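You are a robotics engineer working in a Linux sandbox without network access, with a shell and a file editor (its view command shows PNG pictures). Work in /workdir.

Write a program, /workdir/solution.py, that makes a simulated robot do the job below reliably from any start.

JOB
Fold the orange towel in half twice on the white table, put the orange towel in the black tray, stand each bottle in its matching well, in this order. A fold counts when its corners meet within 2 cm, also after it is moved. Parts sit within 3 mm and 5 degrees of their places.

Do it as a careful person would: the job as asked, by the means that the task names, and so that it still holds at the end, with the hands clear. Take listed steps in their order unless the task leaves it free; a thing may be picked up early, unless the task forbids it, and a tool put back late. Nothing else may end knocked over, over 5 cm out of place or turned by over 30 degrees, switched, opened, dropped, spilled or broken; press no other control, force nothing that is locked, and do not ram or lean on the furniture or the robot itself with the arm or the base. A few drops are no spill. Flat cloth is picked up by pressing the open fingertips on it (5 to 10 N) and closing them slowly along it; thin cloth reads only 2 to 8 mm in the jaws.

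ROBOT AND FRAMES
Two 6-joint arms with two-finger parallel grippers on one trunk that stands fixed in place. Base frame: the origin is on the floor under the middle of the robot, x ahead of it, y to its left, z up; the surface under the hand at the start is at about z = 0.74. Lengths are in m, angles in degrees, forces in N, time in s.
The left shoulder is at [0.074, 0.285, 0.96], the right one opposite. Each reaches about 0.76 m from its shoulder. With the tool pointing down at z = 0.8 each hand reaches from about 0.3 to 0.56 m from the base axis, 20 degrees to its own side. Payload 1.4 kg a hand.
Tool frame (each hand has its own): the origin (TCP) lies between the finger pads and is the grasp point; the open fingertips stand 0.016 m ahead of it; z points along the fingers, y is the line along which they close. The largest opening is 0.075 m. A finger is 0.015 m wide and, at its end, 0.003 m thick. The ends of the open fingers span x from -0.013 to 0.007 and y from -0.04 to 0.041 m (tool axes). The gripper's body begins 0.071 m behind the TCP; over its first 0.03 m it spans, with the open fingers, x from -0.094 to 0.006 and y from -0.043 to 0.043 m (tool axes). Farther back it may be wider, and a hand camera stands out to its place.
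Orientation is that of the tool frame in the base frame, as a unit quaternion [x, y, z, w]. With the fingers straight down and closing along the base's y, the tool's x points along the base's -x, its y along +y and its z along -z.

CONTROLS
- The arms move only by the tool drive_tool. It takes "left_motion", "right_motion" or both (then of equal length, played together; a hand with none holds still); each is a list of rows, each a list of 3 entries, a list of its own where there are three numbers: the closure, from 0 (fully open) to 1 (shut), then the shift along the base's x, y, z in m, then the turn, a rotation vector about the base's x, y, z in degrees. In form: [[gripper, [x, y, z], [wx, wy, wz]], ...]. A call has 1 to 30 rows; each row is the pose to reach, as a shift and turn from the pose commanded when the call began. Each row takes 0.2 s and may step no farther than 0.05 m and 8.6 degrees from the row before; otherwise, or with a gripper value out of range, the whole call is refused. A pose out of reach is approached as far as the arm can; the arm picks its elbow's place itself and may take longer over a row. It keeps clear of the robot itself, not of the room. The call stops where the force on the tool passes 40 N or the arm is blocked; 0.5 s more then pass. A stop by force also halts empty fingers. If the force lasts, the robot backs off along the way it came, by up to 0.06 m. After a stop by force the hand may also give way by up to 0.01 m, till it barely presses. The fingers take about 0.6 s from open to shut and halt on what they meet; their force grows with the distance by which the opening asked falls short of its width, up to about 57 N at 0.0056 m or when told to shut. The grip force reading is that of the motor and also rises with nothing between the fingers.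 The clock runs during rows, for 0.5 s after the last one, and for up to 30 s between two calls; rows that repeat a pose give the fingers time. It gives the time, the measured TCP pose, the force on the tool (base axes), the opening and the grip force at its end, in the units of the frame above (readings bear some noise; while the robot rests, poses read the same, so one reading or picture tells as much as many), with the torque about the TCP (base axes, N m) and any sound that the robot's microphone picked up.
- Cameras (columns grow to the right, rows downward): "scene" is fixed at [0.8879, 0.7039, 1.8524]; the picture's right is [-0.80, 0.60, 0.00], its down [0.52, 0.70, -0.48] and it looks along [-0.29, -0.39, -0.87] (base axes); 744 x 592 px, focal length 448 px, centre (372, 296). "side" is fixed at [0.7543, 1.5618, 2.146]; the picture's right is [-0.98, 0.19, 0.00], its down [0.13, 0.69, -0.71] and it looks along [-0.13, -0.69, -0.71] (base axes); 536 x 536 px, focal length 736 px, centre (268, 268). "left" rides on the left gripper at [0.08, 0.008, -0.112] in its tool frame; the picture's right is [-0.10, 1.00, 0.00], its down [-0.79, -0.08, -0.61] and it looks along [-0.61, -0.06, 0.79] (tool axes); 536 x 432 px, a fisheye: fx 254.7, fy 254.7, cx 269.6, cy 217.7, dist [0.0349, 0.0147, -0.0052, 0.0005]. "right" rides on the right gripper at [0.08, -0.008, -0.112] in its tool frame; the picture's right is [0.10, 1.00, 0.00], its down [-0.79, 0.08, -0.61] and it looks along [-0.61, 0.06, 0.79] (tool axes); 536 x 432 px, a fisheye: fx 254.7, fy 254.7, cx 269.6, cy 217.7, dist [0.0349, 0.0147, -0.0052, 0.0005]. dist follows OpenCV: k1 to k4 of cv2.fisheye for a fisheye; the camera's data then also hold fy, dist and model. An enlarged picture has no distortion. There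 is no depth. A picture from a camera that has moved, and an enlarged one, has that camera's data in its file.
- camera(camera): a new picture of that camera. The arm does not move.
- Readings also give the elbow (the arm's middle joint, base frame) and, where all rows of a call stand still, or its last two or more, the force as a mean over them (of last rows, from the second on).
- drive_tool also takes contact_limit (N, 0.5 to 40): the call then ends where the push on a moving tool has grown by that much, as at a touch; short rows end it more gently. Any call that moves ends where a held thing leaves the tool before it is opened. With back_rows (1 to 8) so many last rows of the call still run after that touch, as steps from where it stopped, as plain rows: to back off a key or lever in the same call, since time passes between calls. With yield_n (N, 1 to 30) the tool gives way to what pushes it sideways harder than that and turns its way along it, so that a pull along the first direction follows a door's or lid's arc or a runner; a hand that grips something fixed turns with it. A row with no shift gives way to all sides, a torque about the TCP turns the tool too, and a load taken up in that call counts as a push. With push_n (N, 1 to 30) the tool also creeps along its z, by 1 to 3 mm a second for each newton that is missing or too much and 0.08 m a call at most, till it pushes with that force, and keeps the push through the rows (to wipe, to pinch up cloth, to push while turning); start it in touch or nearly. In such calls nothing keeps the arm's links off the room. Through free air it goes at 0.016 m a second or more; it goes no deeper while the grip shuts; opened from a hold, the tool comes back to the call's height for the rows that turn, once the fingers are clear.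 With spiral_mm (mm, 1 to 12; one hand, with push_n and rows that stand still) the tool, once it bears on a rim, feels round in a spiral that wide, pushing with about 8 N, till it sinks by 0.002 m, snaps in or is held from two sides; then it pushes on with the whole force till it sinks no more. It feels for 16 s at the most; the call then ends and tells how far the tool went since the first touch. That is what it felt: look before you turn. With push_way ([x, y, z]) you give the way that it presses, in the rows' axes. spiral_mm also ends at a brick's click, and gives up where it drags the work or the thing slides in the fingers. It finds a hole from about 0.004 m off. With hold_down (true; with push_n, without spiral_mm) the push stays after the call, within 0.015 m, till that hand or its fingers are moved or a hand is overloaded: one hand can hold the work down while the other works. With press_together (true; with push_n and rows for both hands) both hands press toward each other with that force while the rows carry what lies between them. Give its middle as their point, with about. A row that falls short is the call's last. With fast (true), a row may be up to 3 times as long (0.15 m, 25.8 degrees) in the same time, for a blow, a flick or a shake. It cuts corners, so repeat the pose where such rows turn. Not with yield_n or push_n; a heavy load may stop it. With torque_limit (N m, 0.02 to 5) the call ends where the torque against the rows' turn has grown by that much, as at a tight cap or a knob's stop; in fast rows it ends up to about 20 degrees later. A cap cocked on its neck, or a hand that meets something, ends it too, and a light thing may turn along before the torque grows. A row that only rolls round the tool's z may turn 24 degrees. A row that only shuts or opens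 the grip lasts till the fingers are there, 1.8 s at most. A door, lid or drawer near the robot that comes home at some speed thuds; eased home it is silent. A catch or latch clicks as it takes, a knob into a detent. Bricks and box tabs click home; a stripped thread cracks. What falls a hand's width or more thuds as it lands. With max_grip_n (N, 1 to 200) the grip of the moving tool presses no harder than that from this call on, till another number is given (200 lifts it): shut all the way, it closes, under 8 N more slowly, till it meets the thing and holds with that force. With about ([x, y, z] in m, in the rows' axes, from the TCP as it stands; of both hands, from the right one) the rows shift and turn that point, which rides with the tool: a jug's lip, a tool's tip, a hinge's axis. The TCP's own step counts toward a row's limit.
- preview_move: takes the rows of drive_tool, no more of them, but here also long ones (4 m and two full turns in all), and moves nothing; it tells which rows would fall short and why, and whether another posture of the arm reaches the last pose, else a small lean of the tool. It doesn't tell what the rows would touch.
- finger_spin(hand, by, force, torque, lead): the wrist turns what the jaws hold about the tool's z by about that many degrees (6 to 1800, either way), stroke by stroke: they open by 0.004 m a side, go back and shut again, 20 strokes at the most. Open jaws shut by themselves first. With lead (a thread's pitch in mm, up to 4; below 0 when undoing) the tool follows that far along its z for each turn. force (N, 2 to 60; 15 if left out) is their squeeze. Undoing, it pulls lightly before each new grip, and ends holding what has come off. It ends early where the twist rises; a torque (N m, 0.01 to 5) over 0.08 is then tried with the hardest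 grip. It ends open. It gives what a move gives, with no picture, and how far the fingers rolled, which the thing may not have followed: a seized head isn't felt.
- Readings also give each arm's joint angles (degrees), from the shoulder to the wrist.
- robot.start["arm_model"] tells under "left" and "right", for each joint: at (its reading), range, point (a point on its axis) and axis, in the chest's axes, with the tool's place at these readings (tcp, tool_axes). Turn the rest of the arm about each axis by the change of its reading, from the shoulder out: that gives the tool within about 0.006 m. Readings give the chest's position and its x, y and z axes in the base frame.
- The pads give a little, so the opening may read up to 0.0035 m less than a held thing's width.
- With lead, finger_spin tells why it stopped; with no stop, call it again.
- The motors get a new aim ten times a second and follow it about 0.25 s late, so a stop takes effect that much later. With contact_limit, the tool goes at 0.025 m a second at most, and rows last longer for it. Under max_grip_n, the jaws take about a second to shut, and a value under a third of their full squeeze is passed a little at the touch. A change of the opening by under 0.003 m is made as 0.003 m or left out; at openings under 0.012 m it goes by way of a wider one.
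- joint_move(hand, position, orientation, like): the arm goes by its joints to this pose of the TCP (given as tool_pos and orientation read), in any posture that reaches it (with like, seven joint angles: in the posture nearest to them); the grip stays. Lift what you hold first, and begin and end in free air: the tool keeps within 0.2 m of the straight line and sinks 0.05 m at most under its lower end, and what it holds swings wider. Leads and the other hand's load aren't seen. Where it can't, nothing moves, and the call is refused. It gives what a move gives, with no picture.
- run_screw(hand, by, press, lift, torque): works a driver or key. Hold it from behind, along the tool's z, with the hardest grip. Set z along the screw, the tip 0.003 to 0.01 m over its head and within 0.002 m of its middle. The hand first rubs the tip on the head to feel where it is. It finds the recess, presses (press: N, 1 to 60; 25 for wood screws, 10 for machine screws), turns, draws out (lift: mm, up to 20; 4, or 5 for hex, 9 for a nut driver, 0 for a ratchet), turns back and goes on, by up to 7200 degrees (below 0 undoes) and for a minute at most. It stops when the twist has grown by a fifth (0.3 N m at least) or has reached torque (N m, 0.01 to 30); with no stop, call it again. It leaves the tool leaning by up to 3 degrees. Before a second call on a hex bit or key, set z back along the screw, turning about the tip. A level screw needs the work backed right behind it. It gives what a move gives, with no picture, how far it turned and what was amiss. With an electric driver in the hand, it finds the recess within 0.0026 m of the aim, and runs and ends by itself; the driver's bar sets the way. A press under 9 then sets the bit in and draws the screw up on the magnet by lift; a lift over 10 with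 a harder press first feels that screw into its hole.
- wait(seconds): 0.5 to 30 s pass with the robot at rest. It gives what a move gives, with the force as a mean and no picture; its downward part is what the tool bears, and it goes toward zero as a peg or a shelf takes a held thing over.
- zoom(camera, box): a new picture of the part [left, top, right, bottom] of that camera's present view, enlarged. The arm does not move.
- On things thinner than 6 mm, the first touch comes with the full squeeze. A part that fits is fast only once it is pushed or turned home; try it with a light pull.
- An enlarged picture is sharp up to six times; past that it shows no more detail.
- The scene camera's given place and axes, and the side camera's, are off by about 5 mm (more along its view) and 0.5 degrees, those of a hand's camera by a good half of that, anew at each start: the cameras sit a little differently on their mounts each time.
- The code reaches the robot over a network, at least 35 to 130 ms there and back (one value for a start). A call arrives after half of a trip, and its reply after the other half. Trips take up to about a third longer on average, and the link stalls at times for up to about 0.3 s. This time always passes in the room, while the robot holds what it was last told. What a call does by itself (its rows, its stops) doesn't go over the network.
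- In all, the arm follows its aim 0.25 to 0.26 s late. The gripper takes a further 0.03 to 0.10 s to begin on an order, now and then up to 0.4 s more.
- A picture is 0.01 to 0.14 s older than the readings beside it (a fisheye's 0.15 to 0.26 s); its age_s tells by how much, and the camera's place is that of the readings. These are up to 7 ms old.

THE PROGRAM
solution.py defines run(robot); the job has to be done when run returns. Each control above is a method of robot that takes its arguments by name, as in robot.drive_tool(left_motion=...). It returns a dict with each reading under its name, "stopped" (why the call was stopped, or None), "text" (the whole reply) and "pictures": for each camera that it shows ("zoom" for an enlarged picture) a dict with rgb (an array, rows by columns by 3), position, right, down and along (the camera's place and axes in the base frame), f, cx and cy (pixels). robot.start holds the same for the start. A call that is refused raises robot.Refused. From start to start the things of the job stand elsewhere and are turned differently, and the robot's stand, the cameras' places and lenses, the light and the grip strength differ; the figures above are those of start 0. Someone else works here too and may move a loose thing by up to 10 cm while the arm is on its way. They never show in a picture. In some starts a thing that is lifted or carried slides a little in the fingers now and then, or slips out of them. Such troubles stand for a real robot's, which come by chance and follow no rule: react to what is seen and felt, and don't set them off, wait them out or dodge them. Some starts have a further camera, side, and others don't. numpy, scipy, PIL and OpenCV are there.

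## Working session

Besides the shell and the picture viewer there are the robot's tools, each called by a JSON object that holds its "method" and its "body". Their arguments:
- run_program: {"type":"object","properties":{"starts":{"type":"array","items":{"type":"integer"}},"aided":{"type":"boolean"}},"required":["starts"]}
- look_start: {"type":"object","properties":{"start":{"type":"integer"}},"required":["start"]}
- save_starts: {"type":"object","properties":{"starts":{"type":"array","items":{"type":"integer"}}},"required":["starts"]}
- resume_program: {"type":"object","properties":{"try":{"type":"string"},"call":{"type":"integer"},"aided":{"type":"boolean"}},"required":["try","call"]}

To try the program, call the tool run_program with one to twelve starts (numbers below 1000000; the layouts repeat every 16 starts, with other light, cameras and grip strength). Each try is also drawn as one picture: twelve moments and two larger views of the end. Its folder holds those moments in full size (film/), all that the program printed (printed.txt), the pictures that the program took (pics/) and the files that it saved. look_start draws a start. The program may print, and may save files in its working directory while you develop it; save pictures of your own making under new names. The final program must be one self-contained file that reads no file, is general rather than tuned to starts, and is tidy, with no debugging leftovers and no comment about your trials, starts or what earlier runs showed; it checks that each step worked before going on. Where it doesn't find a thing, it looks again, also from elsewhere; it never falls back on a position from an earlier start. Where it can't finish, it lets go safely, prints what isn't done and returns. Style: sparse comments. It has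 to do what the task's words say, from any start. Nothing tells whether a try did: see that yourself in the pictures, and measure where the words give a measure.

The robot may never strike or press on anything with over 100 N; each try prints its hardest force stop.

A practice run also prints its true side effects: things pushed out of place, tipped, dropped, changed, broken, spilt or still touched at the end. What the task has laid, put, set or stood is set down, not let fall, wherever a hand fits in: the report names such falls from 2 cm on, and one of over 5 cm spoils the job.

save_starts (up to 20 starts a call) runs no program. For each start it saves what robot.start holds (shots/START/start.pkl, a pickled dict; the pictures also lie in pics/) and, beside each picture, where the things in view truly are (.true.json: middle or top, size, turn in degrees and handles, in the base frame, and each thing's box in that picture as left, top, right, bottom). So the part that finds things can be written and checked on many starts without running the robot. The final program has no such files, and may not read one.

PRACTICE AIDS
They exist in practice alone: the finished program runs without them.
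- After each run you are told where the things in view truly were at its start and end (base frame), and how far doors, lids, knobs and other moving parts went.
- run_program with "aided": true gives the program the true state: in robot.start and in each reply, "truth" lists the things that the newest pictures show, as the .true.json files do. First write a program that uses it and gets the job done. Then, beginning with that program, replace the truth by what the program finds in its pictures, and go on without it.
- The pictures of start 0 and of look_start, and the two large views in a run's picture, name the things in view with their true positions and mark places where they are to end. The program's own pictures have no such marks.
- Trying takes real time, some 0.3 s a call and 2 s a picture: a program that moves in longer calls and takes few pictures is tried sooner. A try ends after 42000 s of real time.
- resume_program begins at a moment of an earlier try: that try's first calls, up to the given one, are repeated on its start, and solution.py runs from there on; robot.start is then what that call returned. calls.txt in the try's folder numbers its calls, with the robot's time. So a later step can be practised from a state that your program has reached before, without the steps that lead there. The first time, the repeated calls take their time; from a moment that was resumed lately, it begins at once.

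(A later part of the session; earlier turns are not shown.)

```bash
cd /workdir && ls && wc -l src/*.py dev/*.py && cat src/a_geometry.py src/b_view.py
```

```text
dev
pics
runs
shots
solution.py
src
start0
    94 src/a_geometry.py
   126 src/b_view.py
   202 src/c_things.py
   286 src/d_arm.py
   168 src/e_cloth.py
   274 src/f_towel.py
   401 src/g_bottles.py
    51 src/h_run.py
   241 dev/base.py
    11 dev/crop.py
   166 dev/dbg.py
   148 dev/dbg2.py
    26 dev/e1.py
    26 dev/e10.py
    35 dev/e11.py
    31 dev/e12.py
    23 dev/e13.py
    34 dev/e14.py
    35 dev/e15.py
    32 dev/e16.py
    33 dev/e2.py
    23 dev/e3.py
    34 dev/e4.py
    35 dev/e5.py
    33 dev/e6.py
    36 dev/e7.py
    18 dev/e8.py
    14 dev/e9.py
    12 dev/mont.py
    35 dev/off.py
    11 dev/p.py
    21 dev/pulls.py
     7 dev/s_bot.py
    35 dev/s_hang.py
    21 dev/s_kin.py
    17 dev/s_level.py
    60 dev/s_rep.py
    26 dev/s_rub.py
     3 dev/s_var.py
    31 dev/see.py
    21 dev/t_cam.py
     8 dev/t_kin.py
    15 dev/t_kin2.py
    24 dev/t_kin3.py
    23 dev/t_kin4.py
    22 dev/t_plan.py
    14 dev/t_ring.py
    12 dev/t_ring2.py
    19 dev/t_shape.py
    18 dev/t_top.py
   110 dev/tip.py
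    16 dev/top.py
     6 dev/truths.py
  3223 total
"""Folds a towel twice, lays it in the tray and stands the bottles in their wells."""
import contextlib
import copy
import functools
import itertools
import math
from collections import namedtuple

import cv2
import numpy as np
from scipy.optimize import least_squares
from scipy.spatial.transform import Rotation as Rot

TABLE = 0.74
MAX_OPEN = 0.075
UP = np.array([0.0, 0.0, 1.0])
DOWN_POSE = np.diag([-1.0, 1.0, -1.0])
TIPS = np.array([0.0, 0.0, 0.016])
PLATE = np.array([0.163, 0.44, 0.885])
CAMERA = np.array([0.08, 0.0, -0.112])
FINGER = np.array([[0.004, 0, 0.016], [0.004, 0.003, 0.016], [-0.003, 0, 0.016], [0.006, 0.025, -0.05],
                   [0.006, 0.025, -0.065], [0.006, 0, -0.065], [-0.07, 0, -0.065]])


class Setback(Exception):
    """A step did not work out and has to be begun anew."""


def unit(v):
    v = np.asarray(v, float)
    return v / (np.linalg.norm(v, axis=-1, keepdims=True) + 1e-12)


def dist(a, b):
    return float(np.linalg.norm(np.asarray(a, float) - np.asarray(b, float)))


def at(xy, z):
    xy = np.asarray(xy, float)[..., :2]
    return np.concatenate([xy, np.broadcast_to(z, xy.shape[:-1])[..., None]], -1)


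def heading(v):
    return math.degrees(math.atan2(v[1], v[0]))


def way(deg):
    return np.stack([np.cos(np.radians(deg)), np.sin(np.radians(deg))], -1)


def wrap(deg, period=360.0):
    return (deg + period / 2) % period - period / 2


def turn(axis, deg):
    return cv2.Rodrigues(unit(axis) * math.radians(deg))[0]


def swing(a, b):
    """The least turn that takes one direction into another."""
    return turn(np.cross(a, b), math.degrees(math.atan2(np.linalg.norm(np.cross(a, b)), np.dot(a, b))))


def angle(r0, r1):
    return math.degrees(math.acos(np.clip((np.trace(r0.T @ r1) - 1) / 2, -1, 1)))


def lattice(low, high, cell):
    return np.stack(np.meshgrid(*(np.arange(a, b, cell) for a, b in zip(low, high))), -1)


def ramp(x, zero, one):
    return np.clip((x - zero) / (one - zero), 0, 1)


def tool_rot(yaw, tilt=0.0):
    """Fingers down, leaning by tilt towards yaw, closing level and across yaw."""
    return turn(UP, yaw) @ turn([0, 1, 0], -tilt) @ DOWN_POSE


def leaning(toward, deg):
    """Swings fingers that point down by deg towards a heading."""
    return turn(at(way(toward - 90), 0), deg)


def plate_gap(points):
    """Distance of points from the plate that carries the arms."""
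    return np.max([points[..., 0] - PLATE[0], np.abs(points[..., 1]) - PLATE[1], points[..., 2] - PLATE[2], 0.83 - points[..., 2]], 0)


def closure(width):
    return float(np.clip(1 - width / MAX_OPEN, 0, 1))


HUES = {'orange': (19, 11), 'red': (358, 12), 'yellow': (44, 13), 'green': (130, 40), 'blue': (220, 30)}


def balance(rgb):
    """Colour of white in a picture, from its brighter, pale pixels."""
    p = rgb.reshape(-1, 3)[::5].astype(float)
    top = p.max(1)
    p = p[(p.min(1) > 0.55 * top) & (top < 250)]
    level = p.mean(1)
    return np.median(p[level >= np.percentile(level, 60)], 0)


class View:
    """A picture with its camera."""

    def __init__(self, pic, white):
        self.pos = np.array(pic['position'], float)
        self.rot = Rot.from_matrix(np.array([pic['right'], pic['down'], pic['along']], float).T).as_matrix()
        self.f, self.c = float(pic['f']), np.array([pic['cx'], pic['cy']], float) - 0.5
        self.k = np.array(pic['dist'], float) if pic.get('model') == 'fisheye' else None
        self.rgb = cv2.GaussianBlur((pic['rgb'] / white).astype(np.float32), (0, 0), 0.7 if self.k is not None else 1.2)
        self.hsv = cv2.cvtColor(self.rgb, cv2.COLOR_RGB2HSV)
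        rows, cols = self.rgb.shape[:2]
        self.clear = np.zeros((rows, cols), np.uint8)
        self.clear[2:-2, 2:-2] = 1
        if self.k is not None:
            self.clear[np.linalg.norm(lattice((0, 0), (cols, rows), 1) - self.c, axis=-1) > 1.08 * self.f] = 0
        self.field = self.clear.copy()

    def _bent(self, t):
        k = self.k
        return t * (1 + t * t * (k[0] + t * t * (k[1] + t * t * (k[2] + t * t * k[3]))))

    def project(self, points):
        p = (np.asarray(points, float) - self.pos) @ self.rot
        if self.k is None:
            return self.c + self.f * p[..., :2] / np.maximum(p[..., 2:], 1e-2)
        r = np.hypot(p[..., :1], p[..., 1:2]) + 1e-12
        return self.c + self.f * p[..., :2] / r * self._bent(np.minimum(np.arctan2(r, p[..., 2:]), 1.7))

    def hide(self, points, rim=0.02):
        """Marks the hull of these points as covered."""
        hull = cv2.convexHull(self.project(points).round().astype(np.int32))
        cv2.fillConvexPoly(self.clear, hull, 0)
        cv2.polylines(self.clear, [hull], True, 0, max(1, int(2 * rim * self.f)))

    def anew(self, bare=False):
        """The same picture with a mask of its own; a bare one has nothing marked as covered."""
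        view = copy.copy(self)
        view.clear = (self.field if bare else self.clear).copy()
        return view

    def pick(self, image, pixels):
        u = np.asarray(pixels, np.float32)
        flat = u.reshape(-1, u.shape[-2], 2)
        out = cv2.remap(image.astype(np.float32), flat[..., 0], flat[..., 1], cv2.INTER_LINEAR)
        return out.reshape(u.shape[:-1] + image.shape[2:])

    def sample(self, image, points):
        return self.pick(image, self.project(points))

    def tint(self, name):
        """How well each pixel matches a colour, from 0 to 1."""
        hue, colour, light = np.moveaxis(self.hsv, -1, 0)
        if name == 'black':
            return ramp(light, 0.42, 0.28) * ramp(colour * light, 0.16, 0.1)
        if name == 'white':
            return ramp(light, 0.3, 0.45) * ramp(colour, 0.36, 0.24)
        middle, span = HUES[name]
        return ramp(np.abs(wrap(hue - middle)), span + 2, span - 2) * ramp(colour, 0.34, 0.5) * ramp(light, 0.08, 0.16)

    def match(self, parts, places):
        """Score of a pattern at each place; a part is (weight, image, points as seen from the place)."""
        score = 0.0
        for weight, image, points in parts:
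            u = self.project(places[..., None, :] + points)
            seen = self.pick(self.clear, u)
            score = score + weight * (self.pick(image, u) * seen).sum(-1) / np.maximum(seen.sum(-1), 0.7 * seen.shape[-1])
        return score

    def fit(self, outline, spread):
        """Parameters that lay a model's lines on the picture's edges, and the share that found an edge.

        outline(parameters) lists (points, sign): the left of the line is brighter (1), darker (-1) or just other (0).
        """
        spread = np.asarray(spread, float)
        logs = np.log(self.rgb + 0.08)
        draws = np.random.default_rng(0).standard_normal((900, len(spread)))

        def trace(z):
            lines = [(self.project(points), sign) for points, sign in outline(z * spread)]
            return (np.concatenate([(u[1:] + u[:-1]) / 2 for u, _ in lines]),
                    np.concatenate([unit(np.diff(u, axis=0)) @ [[0, -1], [1, 0]] for u, _ in lines]),
                    np.concatenate([[sign] * (len(u) - 1) for u, sign in lines]))

        z, width = np.zeros(len(spread)), 1.2
        pixel = max(1.0, self.f / 450)
        for _ in range(2):
            u, normal, sign = trace(z)
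            slope = np.stack([((trace(z + 0.05 * e)[0] - u) * normal).sum(1) / 0.05 for e in np.eye(len(z))]) / pixel
            seen = self.pick(self.clear, u) > 0.99
            if seen.sum() < 10:
                return z * spread, 0.0
            u, normal, sign, slope = u[seen], normal[seen], sign[seen], slope[:, seen]
            reach = int(np.clip(2.5 * width * np.linalg.norm(slope, axis=0).max(), 6, 45))
            ticks = np.arange(-reach, reach + 0.1, 0.5)
            line = u[:, None] + pixel * ticks[:, None] * normal[:, None]
            step = pixel * normal[:, None]
            ahead, behind = self.pick(logs, line + step), self.pick(logs, line - step)
            change = np.where(sign[:, None] == 0, np.linalg.norm(ahead - behind, axis=-1),
                              sign[:, None] * (ahead.max(-1) - behind.max(-1)))
            edges = np.maximum(change, 0) / (np.abs(change) + 0.2) * self.pick(self.clear, line)
            mean, scatter = z.copy(), np.eye(len(z)) * width
            for _ in range(7):
                tries = mean + draws @ scatter
                shifts = (tries - z) @ slope
                blur = max(0.4, 0.3 * shifts.std(0).mean())
                soft = (edges[:, None] * np.exp(-0.5 * ((ticks[:, None] - ticks) / blur) ** 2)).max(-1)
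                found = soft[np.arange(len(u)), np.clip(np.round(2 * (shifts + reach)).astype(int), 0, len(ticks) - 1)]
                best = np.argsort(0.5 * (tries ** 2).sum(1) - 100 * found.mean(1))[:40]
                mean = tries[best].mean(0)
                scatter = 1.3 * np.linalg.cholesky(np.cov(tries[best].T).reshape(len(z), -1) + 1e-6 * np.eye(len(z))).T
            z, width = mean, 0.5
        return z * spread, float((found[best[0]] > 0.25).mean())
```

```bash
cd /workdir && cat src/c_things.py
```

```text
SIZES = {'green': (0.021, 0.09), 'yellow': (0.020, 0.10), 'blue': (0.018, 0.10), 'red': (0.020, 0.11), 'white': (0.021, 0.11)}
CAP_RADIUS, CAP_HEIGHT, NECK = 0.0127, 0.022, 0.034
TRAY_HALF, RIM, WELL_DEPTH = np.array([0.14, 0.155]), 0.03, 0.026
WELL_PITCH, WELL_ROW, BAY = 0.0536, 0.119, -0.033
SIDE = 0.357


def hide_hand(view, pos, rot, width):
    for side in (1, -1):
        view.hide(pos + ((FINGER + [0, width / 2, 0]) * [1, side, 1]) @ rot.T, 0.03)
    view.hide(pos + np.array([[0.006, y, z] for y in (-0.055, 0.055) for z in (-0.058, -0.08, -0.11, -0.14)]) @ rot.T)


def hide_plate(view):
    for y in np.arange(-PLATE[1], PLATE[1], 0.04):
        strip = np.array([[x, y + dy, PLATE[2]] for x in np.linspace(0, PLATE[0], 9) for dy in (0, 0.04)])
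        strip = strip[unit(strip - view.pos) @ view.rot[:, 2] > 0.2]
        if len(strip) > 2:
            view.hide(strip, 0.005)


def box_rim(half, count=6):
    ends = half * np.array([[1, 1], [-1, 1], [-1, -1], [1, -1], [1, 1]])
    return np.concatenate([np.linspace(a, b, count, endpoint=False) for a, b in zip(ends, ends[1:])])


class Tray:
    """The tray: its middle at the height of the rim, its turn and the colours of its wells."""

    def __init__(self, middle, yaw, colours=None):
        self.middle, self.rot, self.colours = middle, turn(UP, yaw), colours

    @classmethod
    def find(cls, view, colours=None):
        """Finds the whole tray in a picture, leaning by as much as the camera is out of true."""
        black = view.tint('black')
        rings = cv2.GaussianBlur(1 - black, (0, 0), 2)
        wells = np.array([[(i - 2) * WELL_PITCH + x, WELL_ROW + y, 0] for i in range(5) for x, y in 0.022 * way(np.arange(0, 360, 90))])
        best = (0.0, None, None)
        for yaw, rise in itertools.product(range(-15, 16, 5), (-0.03, 0, 0.03)):
            rot, places = turn(UP, yaw), at(lattice((0.18, -0.36), (0.64, 0.16), 0.009), TABLE + RIM + rise)
            score = view.match([(1, black, at(box_rim(TRAY_HALF - 0.008), 0) @ rot.T), (0.7, rings, wells @ rot.T),
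                                (-1, black, at(box_rim(TRAY_HALF + 0.016), -RIM / 2) @ rot.T)], places)
            best = max(best, (score.max(), places.reshape(-1, 3)[score.argmax()], yaw), key=lambda b: b[0])
        if best[0] < 0.6:
            return None
        tray = cls(best[1], best[2], colours)
        for spread in (0.02, 0.015, 0.008):
            tray.refine(view, tray.sides(view), spread, 0.04)
        if colours is None:
            circles = [tray.circle(i, 0.023, 0, np.arange(0, 360, 15)) for i in range(5)]
            tints = {name: view.sample(view.tint(name), circles).mean(1) for name in SIZES}
            tray.colours = max(itertools.permutations(SIZES), key=lambda order: sum(tints[n][i] for i, n in enumerate(order)))
            if min(tints[n][i] for i, n in enumerate(tray.colours)) < 0.2:
                return None
        return tray if tray.refine(view, tray.sides(view) + tray.rings(), 0.004, 0.02) > 0.7 else None

    def place(self, x, y, z=0.0):
        return self.middle + self.rot @ [x, y, z]

    def well(self, colour):
        return self.place((self.colours.index(colour) - 2) * WELL_PITCH, WELL_ROW)

    def circle(self, i, radius, z, angles):
        return self.place((i - 2) * WELL_PITCH, WELL_ROW) + at(radius * way(angles), z) @ self.rot.T

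    def rings(self, colours=SIZES):
        angles, lines = np.linspace(0, 360, 25), []
        for name in colours:
            i, radius = self.colours.index(name), SIZES[name][0]
            lines += [(self.circle(i, radius + 0.0053, 0, angles), 1), (self.circle(i, radius + 0.001, -0.002, -angles), 1)]
        return lines

    def sides(self, view):
        ends = box_rim(TRAY_HALF, 1)
        eye = (view.pos - self.middle) @ self.rot[:, :2]
        return [(self.middle + at(np.linspace(a, b, 25)[1:-1], -RIM * ((eye - a) @ (a + b) > 0)) @ self.rot.T, -1)
                for a, b in zip(ends, np.roll(ends, -1, 0))]

    def shift_to(self, view, reach):
        """Moves the tray to where the picture best shows the colours of its wells."""
        shifts = at(lattice((-reach, -reach), (reach, reach), 0.002), 0).reshape(-1, 3)
        angles, parts = np.arange(0, 360, 30), []
        for i, name in enumerate(self.colours):
            tint, radius = view.tint(name), SIZES[name][0]
            parts += [(1, tint, self.circle(i, radius + 0.003, 0, angles)), (-0.5, tint, self.circle(i, radius + 0.012, 0.01, angles))]
        self.middle = self.middle + shifts[(view.match(parts, shifts) - 2 * np.linalg.norm(shifts, axis=1)).argmax()]

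    def refine(self, view, lines, spread, lean):
        """Fits some of the tray's lines to the picture and gives the share of them that was found."""
        pivot = np.concatenate([points for points, _ in lines]).mean(0)
        moved = lambda p, x: (p - pivot) @ cv2.Rodrigues(x[3:])[0].T + pivot + x[:3]
        x, found = view.fit(lambda x: [(moved(p, x), sign) for p, sign in lines], [spread] * 3 + [lean, lean, max(lean, 0.02)])
        if found > 0.5:
            self.middle, self.rot = moved(self.middle, x), cv2.Rodrigues(x[3:])[0] @ self.rot
        return found

    def gap(self, points):
        """Level distance of points from the tray, below zero within it."""
        return (np.abs((at(points, 0) - self.middle) @ self.rot[:, :2]) - TRAY_HALF).max(-1)


class Bottle:
    """A bottle: the middle of its foot and the way from there to its cap."""

    def __init__(self, colour, foot=None, axis=UP):
        self.colour, self.foot, self.axis = colour, foot, axis
        self.radius, self.height = SIZES[colour]

    @property
    def upright(self):
        return self.axis[2] > 0.9

    @property
    def frame(self):
        return swing(UP, self.axis) if self.upright else turn(UP, heading(self.axis)) @ turn([0, 1, 0], math.degrees(math.acos(self.axis[2])))

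    def point(self, height):
        return self.foot + self.axis * height

    def grip(self, height):
        return self.point(height) + UP * 0.003 * (not self.upright)

    def settled(self, propped):
        """The same bottle squared to the table, unless something may prop it up."""
        if self.axis[2] > (0.998 if propped else 0.9):
            return Bottle(self.colour, self.foot if propped else at(self.foot, TABLE))
        return self if propped else Bottle(self.colour, at(self.foot, TABLE + self.radius), unit(at(self.axis, 0)))

    @staticmethod
    def around(view, foot, axis, radius, heights, angles):
        """Points round the axis, angles counting from the side that faces the camera."""
        rel = view.pos - foot
        front = unit(rel - (rel @ axis)[..., None] * axis)[..., None, :]
        heights, angles = (a.reshape(-1, 1) for a in np.broadcast_arrays(np.array(heights), np.radians(angles)))
        return heights * axis + radius * (np.cos(angles) * front + np.sin(angles) * np.cross(axis, front))

    def hull(self, view):
        angles = np.arange(0, 360, 30)
        return self.foot + np.concatenate([self.around(view, self.foot, self.axis, r, z, angles) for r, z in
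                                           ((self.radius, 0), (self.radius, self.height - NECK), (CAP_RADIUS, self.height))])

    def outline(self, view, foot, axis, sunk=0.0):
        rel = view.pos - foot
        away = np.linalg.norm(np.cross(rel, axis))
        body, cap = (math.degrees(math.acos(min(0.9, r / away))) for r in (self.radius, CAP_RADIUS))
        r, top, neck, span = self.radius, self.height, self.height - CAP_HEIGHT, np.linspace
        shaft = span(sunk + 0.003, top - NECK - 0.002, 9)
        lines = [(r, shaft, body, 0), (r, shaft, -body, 0), (r, top - NECK, span(-body, body, 7), 0),
                 (CAP_RADIUS, span(neck, top, 6), cap, -1), (CAP_RADIUS, span(top, neck, 6), -cap, -1),
                 (CAP_RADIUS, top, span(cap, 360 - cap if rel @ axis > top else -cap, 11), -1),
                 (CAP_RADIUS, neck, span(-cap, cap, 9), -1)]
        if not sunk:
            lines.append((r, 0, span(-body, body if rel @ axis > 0 else body - 360, 13), 0))
        return [(foot + self.around(view, foot, axis, *line[:3]), line[3]) for line in lines]

    def score(self, view, feet, axis):
        """How much the picture looks like this bottle with its foot at each of these places."""
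        black, tint = view.tint('black'), view.tint(self.colour)
        ring = lambda *args: self.around(view, feet, axis, *args)
        shaft, top = np.linspace(0.008, self.height - NECK, 4)[:, None], self.height
        parts = [(1, tint, ring(self.radius, shaft, [-45, 0, 45])),
                 (1, black, ring(CAP_RADIUS * 0.7, [[top - 0.014], [top - 0.003]], [-80, 0, 80])),
                 (-0.8, black, ring(CAP_RADIUS * 1.6, [top - 0.012, top - 0.012, top + 0.008, top + 0.008], [90, -90, 150, -150]))]
        if self.colour == 'white':
            return view.match(parts, feet) - 0.1
        return view.match(parts + [(-0.5, tint, ring(self.radius * 1.4, shaft, [-90, 90]))], feet)

    def search(self, view, places, axes=(UP,)):
        """Yields the matches among these places with their scores, the best first."""
        places = places.reshape(-1, 3)
        feet = [places + UP * self.radius * (1 - axis[2]) - at(axis, 0) * self.height / 2 for axis in axes]
        scores = np.array([self.score(view, *pair) for pair in zip(feet, axes)])
        while scores.max() > 0:
            i, j = np.unravel_index(scores.argmax(), scores.shape)
            yield scores[i, j], Bottle(self.colour, feet[i][j], axes[i])
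            scores[:, np.linalg.norm(places - places[j], axis=1) < 0.03] = 0

    def refine(self, view, spread=0.005, lean=0.02, sunk=0.0):
        """Fits the outline to the picture and gives the share of it that was found."""
        across = unit(np.cross(self.axis, view.pos - self.foot))
        middle = self.point(self.height / 2)

        def pose(x):
            axis = unit(self.axis + x[3] * across + x[4] * np.cross(self.axis, across))
            return middle + x[:3] - axis * self.height / 2, axis

        x, found = view.fit(lambda x: self.outline(view, *pose(x), sunk), [spread, spread, min(spread, 0.005 + lean / 30), lean, lean])
        if found > 0.5:
            self.foot, self.axis = pose(x)
        return found

    def gap(self, points):
        """Distance of points from the bottle's surface."""
        rel = points - self.foot
        along = rel @ self.axis
        out = np.linalg.norm(rel - along[..., None] * self.axis, axis=-1)
        gaps = [np.hypot(np.maximum(out - r, 0), np.maximum(np.maximum(along - top, -along), 0)) + np.minimum(np.maximum(out - r, along - top), 0)
                for r, top in ((self.radius, self.height - NECK + 0.004), (CAP_RADIUS, self.height))]
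        return np.minimum(*gaps)
```

```bash
cd /workdir && cat src/d_arm.py src/h_run.py
```

```text
class Kinematics:
    """Closed-form reach of one arm, with lengths taken from the arm model."""

    def __init__(self, model, chest):
        p, axes = np.array(model['point']), np.array(model['axis'])
        self.base, self.height = p[0][:2] + chest[:2], p[1][2] + chest[2]
        self.offset = dist(p[1][:2], p[0][:2])
        self.upper, self.fore = dist(p[3], p[1]), dist(p[4], p[3])
        self.kink = model['at'][3] - math.degrees(math.acos(unit(p[3] - p[1]) @ unit(p[4] - p[3])))
        centre = p[6] + axes[6] * ((p[5] - p[6]) @ axes[6])
        self.wrist = dist(centre, p[4])
        self.centre = np.array(model['tool_axes']) @ (centre - np.array(model['tcp']))

    def angles(self, pos, rot):
        """The six joints' angles for a pose, in radians, and how far the arm could still stretch."""
        w = pos + rot @ self.centre
        slew = math.atan2(w[1] - self.base[1], w[0] - self.base[0])
        c, s = math.cos(slew), math.sin(slew)
        x, y, z = (np.array([[c, s, 0], [-s, c, 0], [0, 0, 1]]) @ rot).T
        pitch = math.atan2(z[0], z[2]) % (2 * math.pi)
        out = math.hypot(w[0] - self.base[0], w[1] - self.base[1]) - self.offset - self.wrist * math.sin(pitch)
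        up = w[2] - self.height - self.wrist * math.cos(pitch)
        span = math.hypot(out, up)
        bend = math.acos(max(-1, min(1, (span ** 2 - self.upper ** 2 - self.fore ** 2) / (2 * self.upper * self.fore))))
        shoulder = math.atan2(out, up) - math.atan2(self.fore * math.sin(bend), self.upper + self.fore * math.cos(bend))
        roll = -math.atan2(*(v[0] * math.cos(pitch) - v[2] * math.sin(pitch) for v in (y, x)))
        side = -math.atan2(z[1], math.hypot(z[0], z[2]))
        return np.array([slew, shoulder, bend, pitch - shoulder - bend, side, roll]), self.upper + self.fore - span

    def pose(self, angles):
        links, slopes = np.array([self.upper, self.fore, self.wrist]), np.cumsum(angles[1:4])
        slew = cv2.Rodrigues(UP * angles[0])[0]
        rot = slew
        for axis in ([0, slopes[2], 0.0], [angles[4], 0, 0.0], [0.0, 0, angles[5]]):
            rot = rot @ cv2.Rodrigues(np.array(axis))[0]
        w = slew @ [self.offset + links @ np.sin(slopes), 0, self.height + links @ np.cos(slopes)]
        return w + [*self.base, 0] - rot @ self.centre, rot

    def offset_pose(self, pos, rot, offsets):
        """The pose that results when the joints stand off by so much."""
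        angles = self.angles(pos, rot)[0]
        moved, turned = self.pose(angles + offsets)
        return pos + moved - self.pose(angles)[0], turned

    def margin(self, pos, rot, offsets):
        """Room left to the nearest limit, in degrees or, for the stretch, millimetres."""
        angles, stretch = self.angles(pos, rot)
        slew, shoulder, bend, wrist, side, roll = np.degrees(angles - offsets)
        return min(1000 * stretch, 170 - bend - self.kink, 88 - abs(wrist - self.kink), 88 - abs(side), 124 - abs(roll),
                   118 - shoulder, shoulder + 60, 120 - abs(slew))


def between(a, b, t):
    """A pose between two; the hand turns about the vertical the way that faces away from the robot."""
    first, last = (Rot.from_matrix(pose[1] @ DOWN_POSE).as_euler('YXZ') for pose in (a, b))
    if angle(a[1], b[1]) < 60:
        rot = Rot.from_rotvec(Rot.from_matrix(b[1] @ a[1].T).as_rotvec() * t).as_matrix() @ a[1]
    else:
        rot = Rot.from_euler('YXZ', first + (last - first) * t).as_matrix() @ DOWN_POSE
    return a[0] + (b[0] - a[0]) * t, rot


class Arm:
    """One arm: keeps the commanded pose, turns paths into rows and looks through the hand's camera."""

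    def __init__(self, rig, hand):
        self.rig, self.hand = rig, hand
        start = rig.robot.start
        self.kin = Kinematics(start['arm_model'][hand], np.array(start['chest position']))
        self.white, self.floor = balance(start['pictures'][hand]['rgb']), TABLE
        self.offsets, self.mount, self.calibrated = np.zeros(6), np.zeros(3), 0.85
        self.aim, self.aim_rot, self.grip = self.pos, self.rot, closure(self.width)

    def true(self, pos, rot, sign=1):
        """A pose as read with the joints' offsets taken out or, with sign -1, the other way round."""
        return self.kin.offset_pose(pos, rot, sign * self.offsets)

    def correct(self, offsets):
        aim = self.true(self.aim, self.aim_rot, -1)
        self.offsets = offsets
        self.aim, self.aim_rot = self.true(*aim)

    def margin(self, pos, rot):
        return self.kin.margin(pos, rot, self.offsets)

    @property
    def read(self):
        last = self.rig.last
        return np.array(last[self.hand + '_tool_pos'], float), Rot.from_quat(last[self.hand + '_orientation']).as_matrix()

    @property
    def pos(self):
        return self.true(*self.read)[0]

    @property
    def rot(self):
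        return self.true(*self.read)[1]

    @property
    def width(self):
        return float(self.rig.last[self.hand + '_width'])

    @property
    def force(self):
        return np.array(self.rig.last[self.hand + '_contact_force'], float)

    @property
    def tips(self):
        return self.pos + self.rot @ TIPS

    @property
    def lowest(self):
        return self.tips[2] - abs(self.rot[2, 1]) * self.width / 2

    def radial(self, point):
        return heading(point[:2] - self.kin.base)

    def eased(self, point, rot, need=16, about=TIPS):
        """The pose that puts a point of the tool here, leaned no more than the reach asks for."""
        best = (-1e9, None)
        for deg in sorted(range(-30, 80, 2), key=abs):
            lean = leaning(self.radial(point), deg) @ rot
            pos = point - lean @ about
            best = max(best, (self.margin(pos, lean) - 0.02 * abs(deg), (pos, lean)), key=lambda b: b[0])
            if best[0] > need:
                break
        return best[1]

    def steps(self, path, step=0.04, count=None):
        """Poses one row apart along a path of (position, rotation)."""
        poses, a = [], (self.aim, self.aim_rot)
        for b in path:
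            n = count or max(1, math.ceil(dist(a[0], b[0]) / step - 1e-6), math.ceil(angle(a[1], b[1]) / 7.4))
            while True:
                leg = [between(a, b, i / n) for i in range(n + 1)]
                if max(angle(u[1], v[1]) for u, v in zip(leg, leg[1:])) <= 7.5:
                    break
                n += 1
            poses, a = poses + leg[1:], b
        return poses

    def rows(self, poses):
        origin, turned = self.true(self.aim, self.aim_rot, -1)
        return [[self.grip, (pos - origin).tolist(), Rot.from_matrix(rot @ turned.T).as_rotvec(degrees=True).tolist()]
                for pos, rot in (self.true(*pose, -1) for pose in poses)]

    def follow(self, path, step=0.04, **options):
        return self.rig.play({self: self.steps(path, step)}, **options)

    def shift(self, by, step=0.02, **options):
        return self.follow([(self.aim + by, self.aim_rot)], step, **options)

    def nudge(self, by, turned=np.eye(3), rise=0.02):
        """Corrects the pose by coming at it anew from above and from one side, so that the joints' friction always acts alike."""
        aim, rot = self.aim + by, turned @ self.aim_rot
        out = at(aim[:2] - self.kin.base, 0)
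        aside = 0.01 * (np.cross(UP, out) - out)
        return self.follow([(aim + UP * rise + aside, rot), (aim + UP * rise * 0.6, rot), (aim, rot)], 0.012)

    def travel(self, pos, rot, width=None):
        """Goes to a pose by way of a height that is clear of all things."""
        if width is not None:
            self.grip = closure(width)
        a, b = (self.aim, self.aim_rot), (pos, rot)
        if dist(a[0][:2], b[0][:2]) > 0.03 or angle(a[1], b[1]) > 25:
            corners = [a] + [(at(p, max(p[2], TABLE + 0.17 + 0.06 * abs(r[2, 0]))), r) for p, r in (a, b)] + [b]
        else:
            corners = [a, b]
        path = []
        for u, v in zip(corners, corners[1:]):
            n = math.ceil(max(dist(u[0], v[0]) / 0.04, angle(u[1], v[1]) / 6.5) - 1e-3)
            path += [self.eased(*between(u, v, (i + 1) / n), 10, np.zeros(3)) for i in range(n)]
        return self.follow(path[:-1] + [b], 0.044)

    def open(self, width, rows=2, **options):
        self.grip = closure(width)
        return self.rig.play({self: [(self.aim, self.aim_rot)] * rows}, **options)

    def look(self, box=None, rest=True):
        if rest:
            self.rig.wait()
        robot = self.rig.robot
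        pic = robot.zoom(camera=self.hand, box=box)['pictures']['zoom'] if box else robot.camera(camera=self.hand)['pictures'][self.hand]
        view, (pos, rot) = View(pic, self.white), self.read
        view.pos, view.rot = self.pos + self.rot @ ((view.pos - pos) @ rot + self.mount), self.rot @ rot.T @ view.rot
        if not box and self.width > 0.055 and self.calibrated < 0.95:
            self.calibrate(view)
        hide_hand(view, self.pos, self.rot, self.width)
        hide_plate(view)
        return view

    @staticmethod
    def coverage(points, pos, rot):
        """The share of these points that the camera sees past the fingers from a pose."""
        rays = unit((points - pos) @ rot - CAMERA)
        ahead = np.degrees(np.arctan2(-rays[:, 0], rays[:, 2]))
        return (ramp(ahead, -10, -4) * ramp(ahead, np.where(np.abs(rays[:, 1]) < 0.17, 48, 32), 26) * (np.abs(rays[:, 1]) < 0.7)).mean()

    def overlook(self, points):
        """Looks at these points from where the camera best takes them in."""
        middle, best = points.mean(0), (-1e9, None)
        for back, z, tilt, spin in itertools.product(np.arange(-0.06, 0.31, 0.03), np.arange(0.93, 1.14, 0.025),
                                                     range(0, 46, 5), (0, -30, 30)):
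            out = self.radial(middle)
            pos, rot = at(middle[:2] - back * way(out), z), leaning(out, tilt) @ tool_rot(out + spin)
            if pos[0] < 0.2 or self.margin(pos, rot) < 12:
                continue
            eye = pos + rot @ CAMERA - middle
            slant = math.degrees(math.acos(unit(eye)[2]))
            score = self.coverage(points, pos, rot) - 0.003 * slant - 0.2 * np.linalg.norm(eye) - 0.0003 * abs(spin)
            best = max(best, (score, (pos, rot)), key=lambda b: b[0])
        self.travel(*best[1], MAX_OPEN)
        return self.look()

    def vantages(self, points, count):
        """Poses that all have these points in view and differ as much as they can."""
        draws, poses = np.random.default_rng(0).uniform(-1, 1, (3000, 6)), []
        for x, y, z, spin, ahead, aside in draws:
            pos = at(points.mean(0)[:2] + [0.17 * x - 0.05, 0.28 * y], 1.01 + 0.08 * z)
            out = self.radial(pos)
            rot = leaning(out, 20 + 25 * ahead) @ leaning(out + 90, 25 * aside) @ tool_rot(out + 70 * spin)
            if pos[0] > 0.23 and self.margin(pos, rot) > 14:
                poses.append((self.coverage(points, pos, rot), pos, rot))
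        poses = [pose[1:] for pose in sorted(poses, key=lambda pose: -pose[0])[:40]]
        angles = np.array([self.kin.angles(*pose)[0] for pose in poses]) * [1, 1, 1, 1, 1, 0.3]
        chosen = [0]
        while len(chosen) < count:
            chosen.append(np.linalg.norm(angles[:, None] - angles[chosen], axis=-1).min(1).argmax())
        return [poses[i] for i in chosen]

    def calibrate(self, view):
        """Measures how the camera sits on its mount from the outline of the open fingers."""
        corners = np.array([[-0.0186, 0.0228], [0.0022, 0.0043], [0.0019, 0.0014], [-0.0074, 0.0013], [-0.0327, 0.0062]])
        edge = np.concatenate([np.linspace(a, b, 4, endpoint=False) for a, b in zip(corners, corners[1:])])
        edge, pos, rot = at(edge + [0, self.width / 2], TIPS[2]), self.pos, self.rot
        x, found = view.fit(lambda x: [(pos + (e + at(x, 0)) @ rot.T, 1) for e in (edge[::-1], edge * [1, -1, 1])], [0.003, 0.003])
        if found > self.calibrated:
            self.mount, self.calibrated = self.mount - at(x, 0), found
            view.pos = view.pos - rot @ at(x, 0)
            LOG('mount', self.hand, 1000 * self.mount, found)

    def park(self):
        side = math.copysign(1, self.kin.base[1])
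        self.travel(*self.eased(np.array([0.28, 0.42 * side, 0.98]), tool_rot(20 * side)), MAX_OPEN)


class Rig:
    """Both arms and the latest readings."""

    def __init__(self, robot):
        self.robot, self.last = robot, robot.start
        self.left, self.right = Arm(self, 'left'), Arm(self, 'right')

    def play(self, plans, **options):
        """Runs poses on one or both arms; tells whether they got there."""
        n = max(len(poses) for poses in plans.values())
        for i in range(0, n, 30):
            parts = {arm: (poses + poses[-1:] * n)[i:min(n, i + 30)] for arm, poses in plans.items()}
            self.last = self.robot.drive_tool(**options, **{arm.hand + '_motion': arm.rows(poses) for arm, poses in parts.items()})
            arrived, short = not self.last['stopped'], 'out of reach' in self.last['text']
            for arm, poses in parts.items():
                arm.aim, arm.aim_rot = poses[-1]
                astray = dist(arm.pos, arm.aim) > (0.012 if short else 0.045) or angle(arm.rot, arm.aim_rot) > (3 if short else 12)
                LOG('call', arm, astray)
                if astray or self.last['stopped']:
                    arm.aim, arm.aim_rot, arrived = arm.pos, arm.rot, False
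            if not arrived:
                return False
        return True

    def together(self, paths, step=0.03, **options):
        """Moves both arms through paths of equally many legs, leg by leg in step."""
        plans, start = {arm: [] for arm in paths}, {arm: (arm.aim, arm.aim_rot) for arm in paths}
        for legs in zip(*paths.values()):
            n = max(len(arm.steps([leg], step)) for arm, leg in zip(paths, legs))
            for arm, leg in zip(paths, legs):
                plans[arm] += arm.steps([leg], count=n)
                arm.aim, arm.aim_rot = leg
        for arm in paths:
            arm.aim, arm.aim_rot = start[arm]
        return self.play(plans, **options)

    def wait(self):
        self.last = self.robot.wait(seconds=0.5)


def find_tray(arm, known=None):
    """Looks for the tray where it was last seen, else all over the table."""
    middle = known.middle[:2] if known else np.array([0.4, -0.1])
    for shift in ([0, 0], [0, 0.06], [0.08, 0], [-0.08, 0], [0, -0.1], [0.1, 0.1], [-0.08, 0.1]):
        view = arm.overlook(at(middle + shift + box_rim(TRAY_HALF + (0 if known else 0.03), 3), TABLE + RIM / 2))
        tray = Tray.find(view, known and known.colours)
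        if tray:
            return Tray(at(tray.middle, TABLE + RIM), heading(tray.rot[:, 0]), tray.colours)
    raise Setback('the tray is not to be seen')


def true_arms(rig):
    """Finds the offsets of both arms' joints from several views of the tray, and gives the tray."""
    arms, sights = [rig.right, rig.left], []
    rig.left.park()
    tray = find_tray(rig.right)

    def misfit(x):
        level, rows = turn(UP, x[14]), [x[:12] / 0.03, x[14:] / 2]
        for i, read, middle, rot in sights:
            pos, turned = arms[i].kin.offset_pose(*read, x[6 * i:6 * i + 6])
            rows += [(pos + turned @ middle - at(x[12:14], TABLE + RIM)) / 0.003,
                     cv2.Rodrigues(turned @ rot @ level.T)[0].ravel() / [0.01, 0.01, 0.005]]
        return np.concatenate(rows)

    x = np.concatenate([np.zeros(12), tray.middle[:2], [0.0]])
    for i, arm in enumerate(arms):
        for pose in arm.vantages(at(tray.middle[:2] + box_rim(TRAY_HALF, 3), TABLE + RIM), 5):
            arm.travel(*pose, MAX_OPEN)
            seen = Tray.find(arm.look(), tray.colours)
            LOG('tray', arm.hand, seen and 1000 * seen.middle, seen and Rot.from_matrix(seen.rot).as_rotvec(degrees=True))
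            if seen:
                sights.append((i, arm.read, (seen.middle - arm.pos) @ arm.rot, arm.rot.T @ seen.rot))
                x = least_squares(misfit, x, loss='soft_l1', f_scale=2).x
                arm.correct(x[6 * i:6 * i + 6])
        arm.park()
    rig.right.correct(x[:6])
    tray = Tray(at(x[12:14], TABLE + RIM), x[14], tray.colours)
    LOG('offsets', np.degrees(x[:6]), np.degrees(x[6:12]), 1000 * x[12:14], x[14], np.abs(misfit(x)).mean())
    LOG('keep', rig, tray)
    return tray


def run(robot):
    rig = Rig(robot)
    job = TowelJob(rig, true_arms(rig))
    job.fold_across()
    LOG('stage', 'fold2')
    job.fold_along()
    LOG('stage', 'stow')
    job.stow()
```

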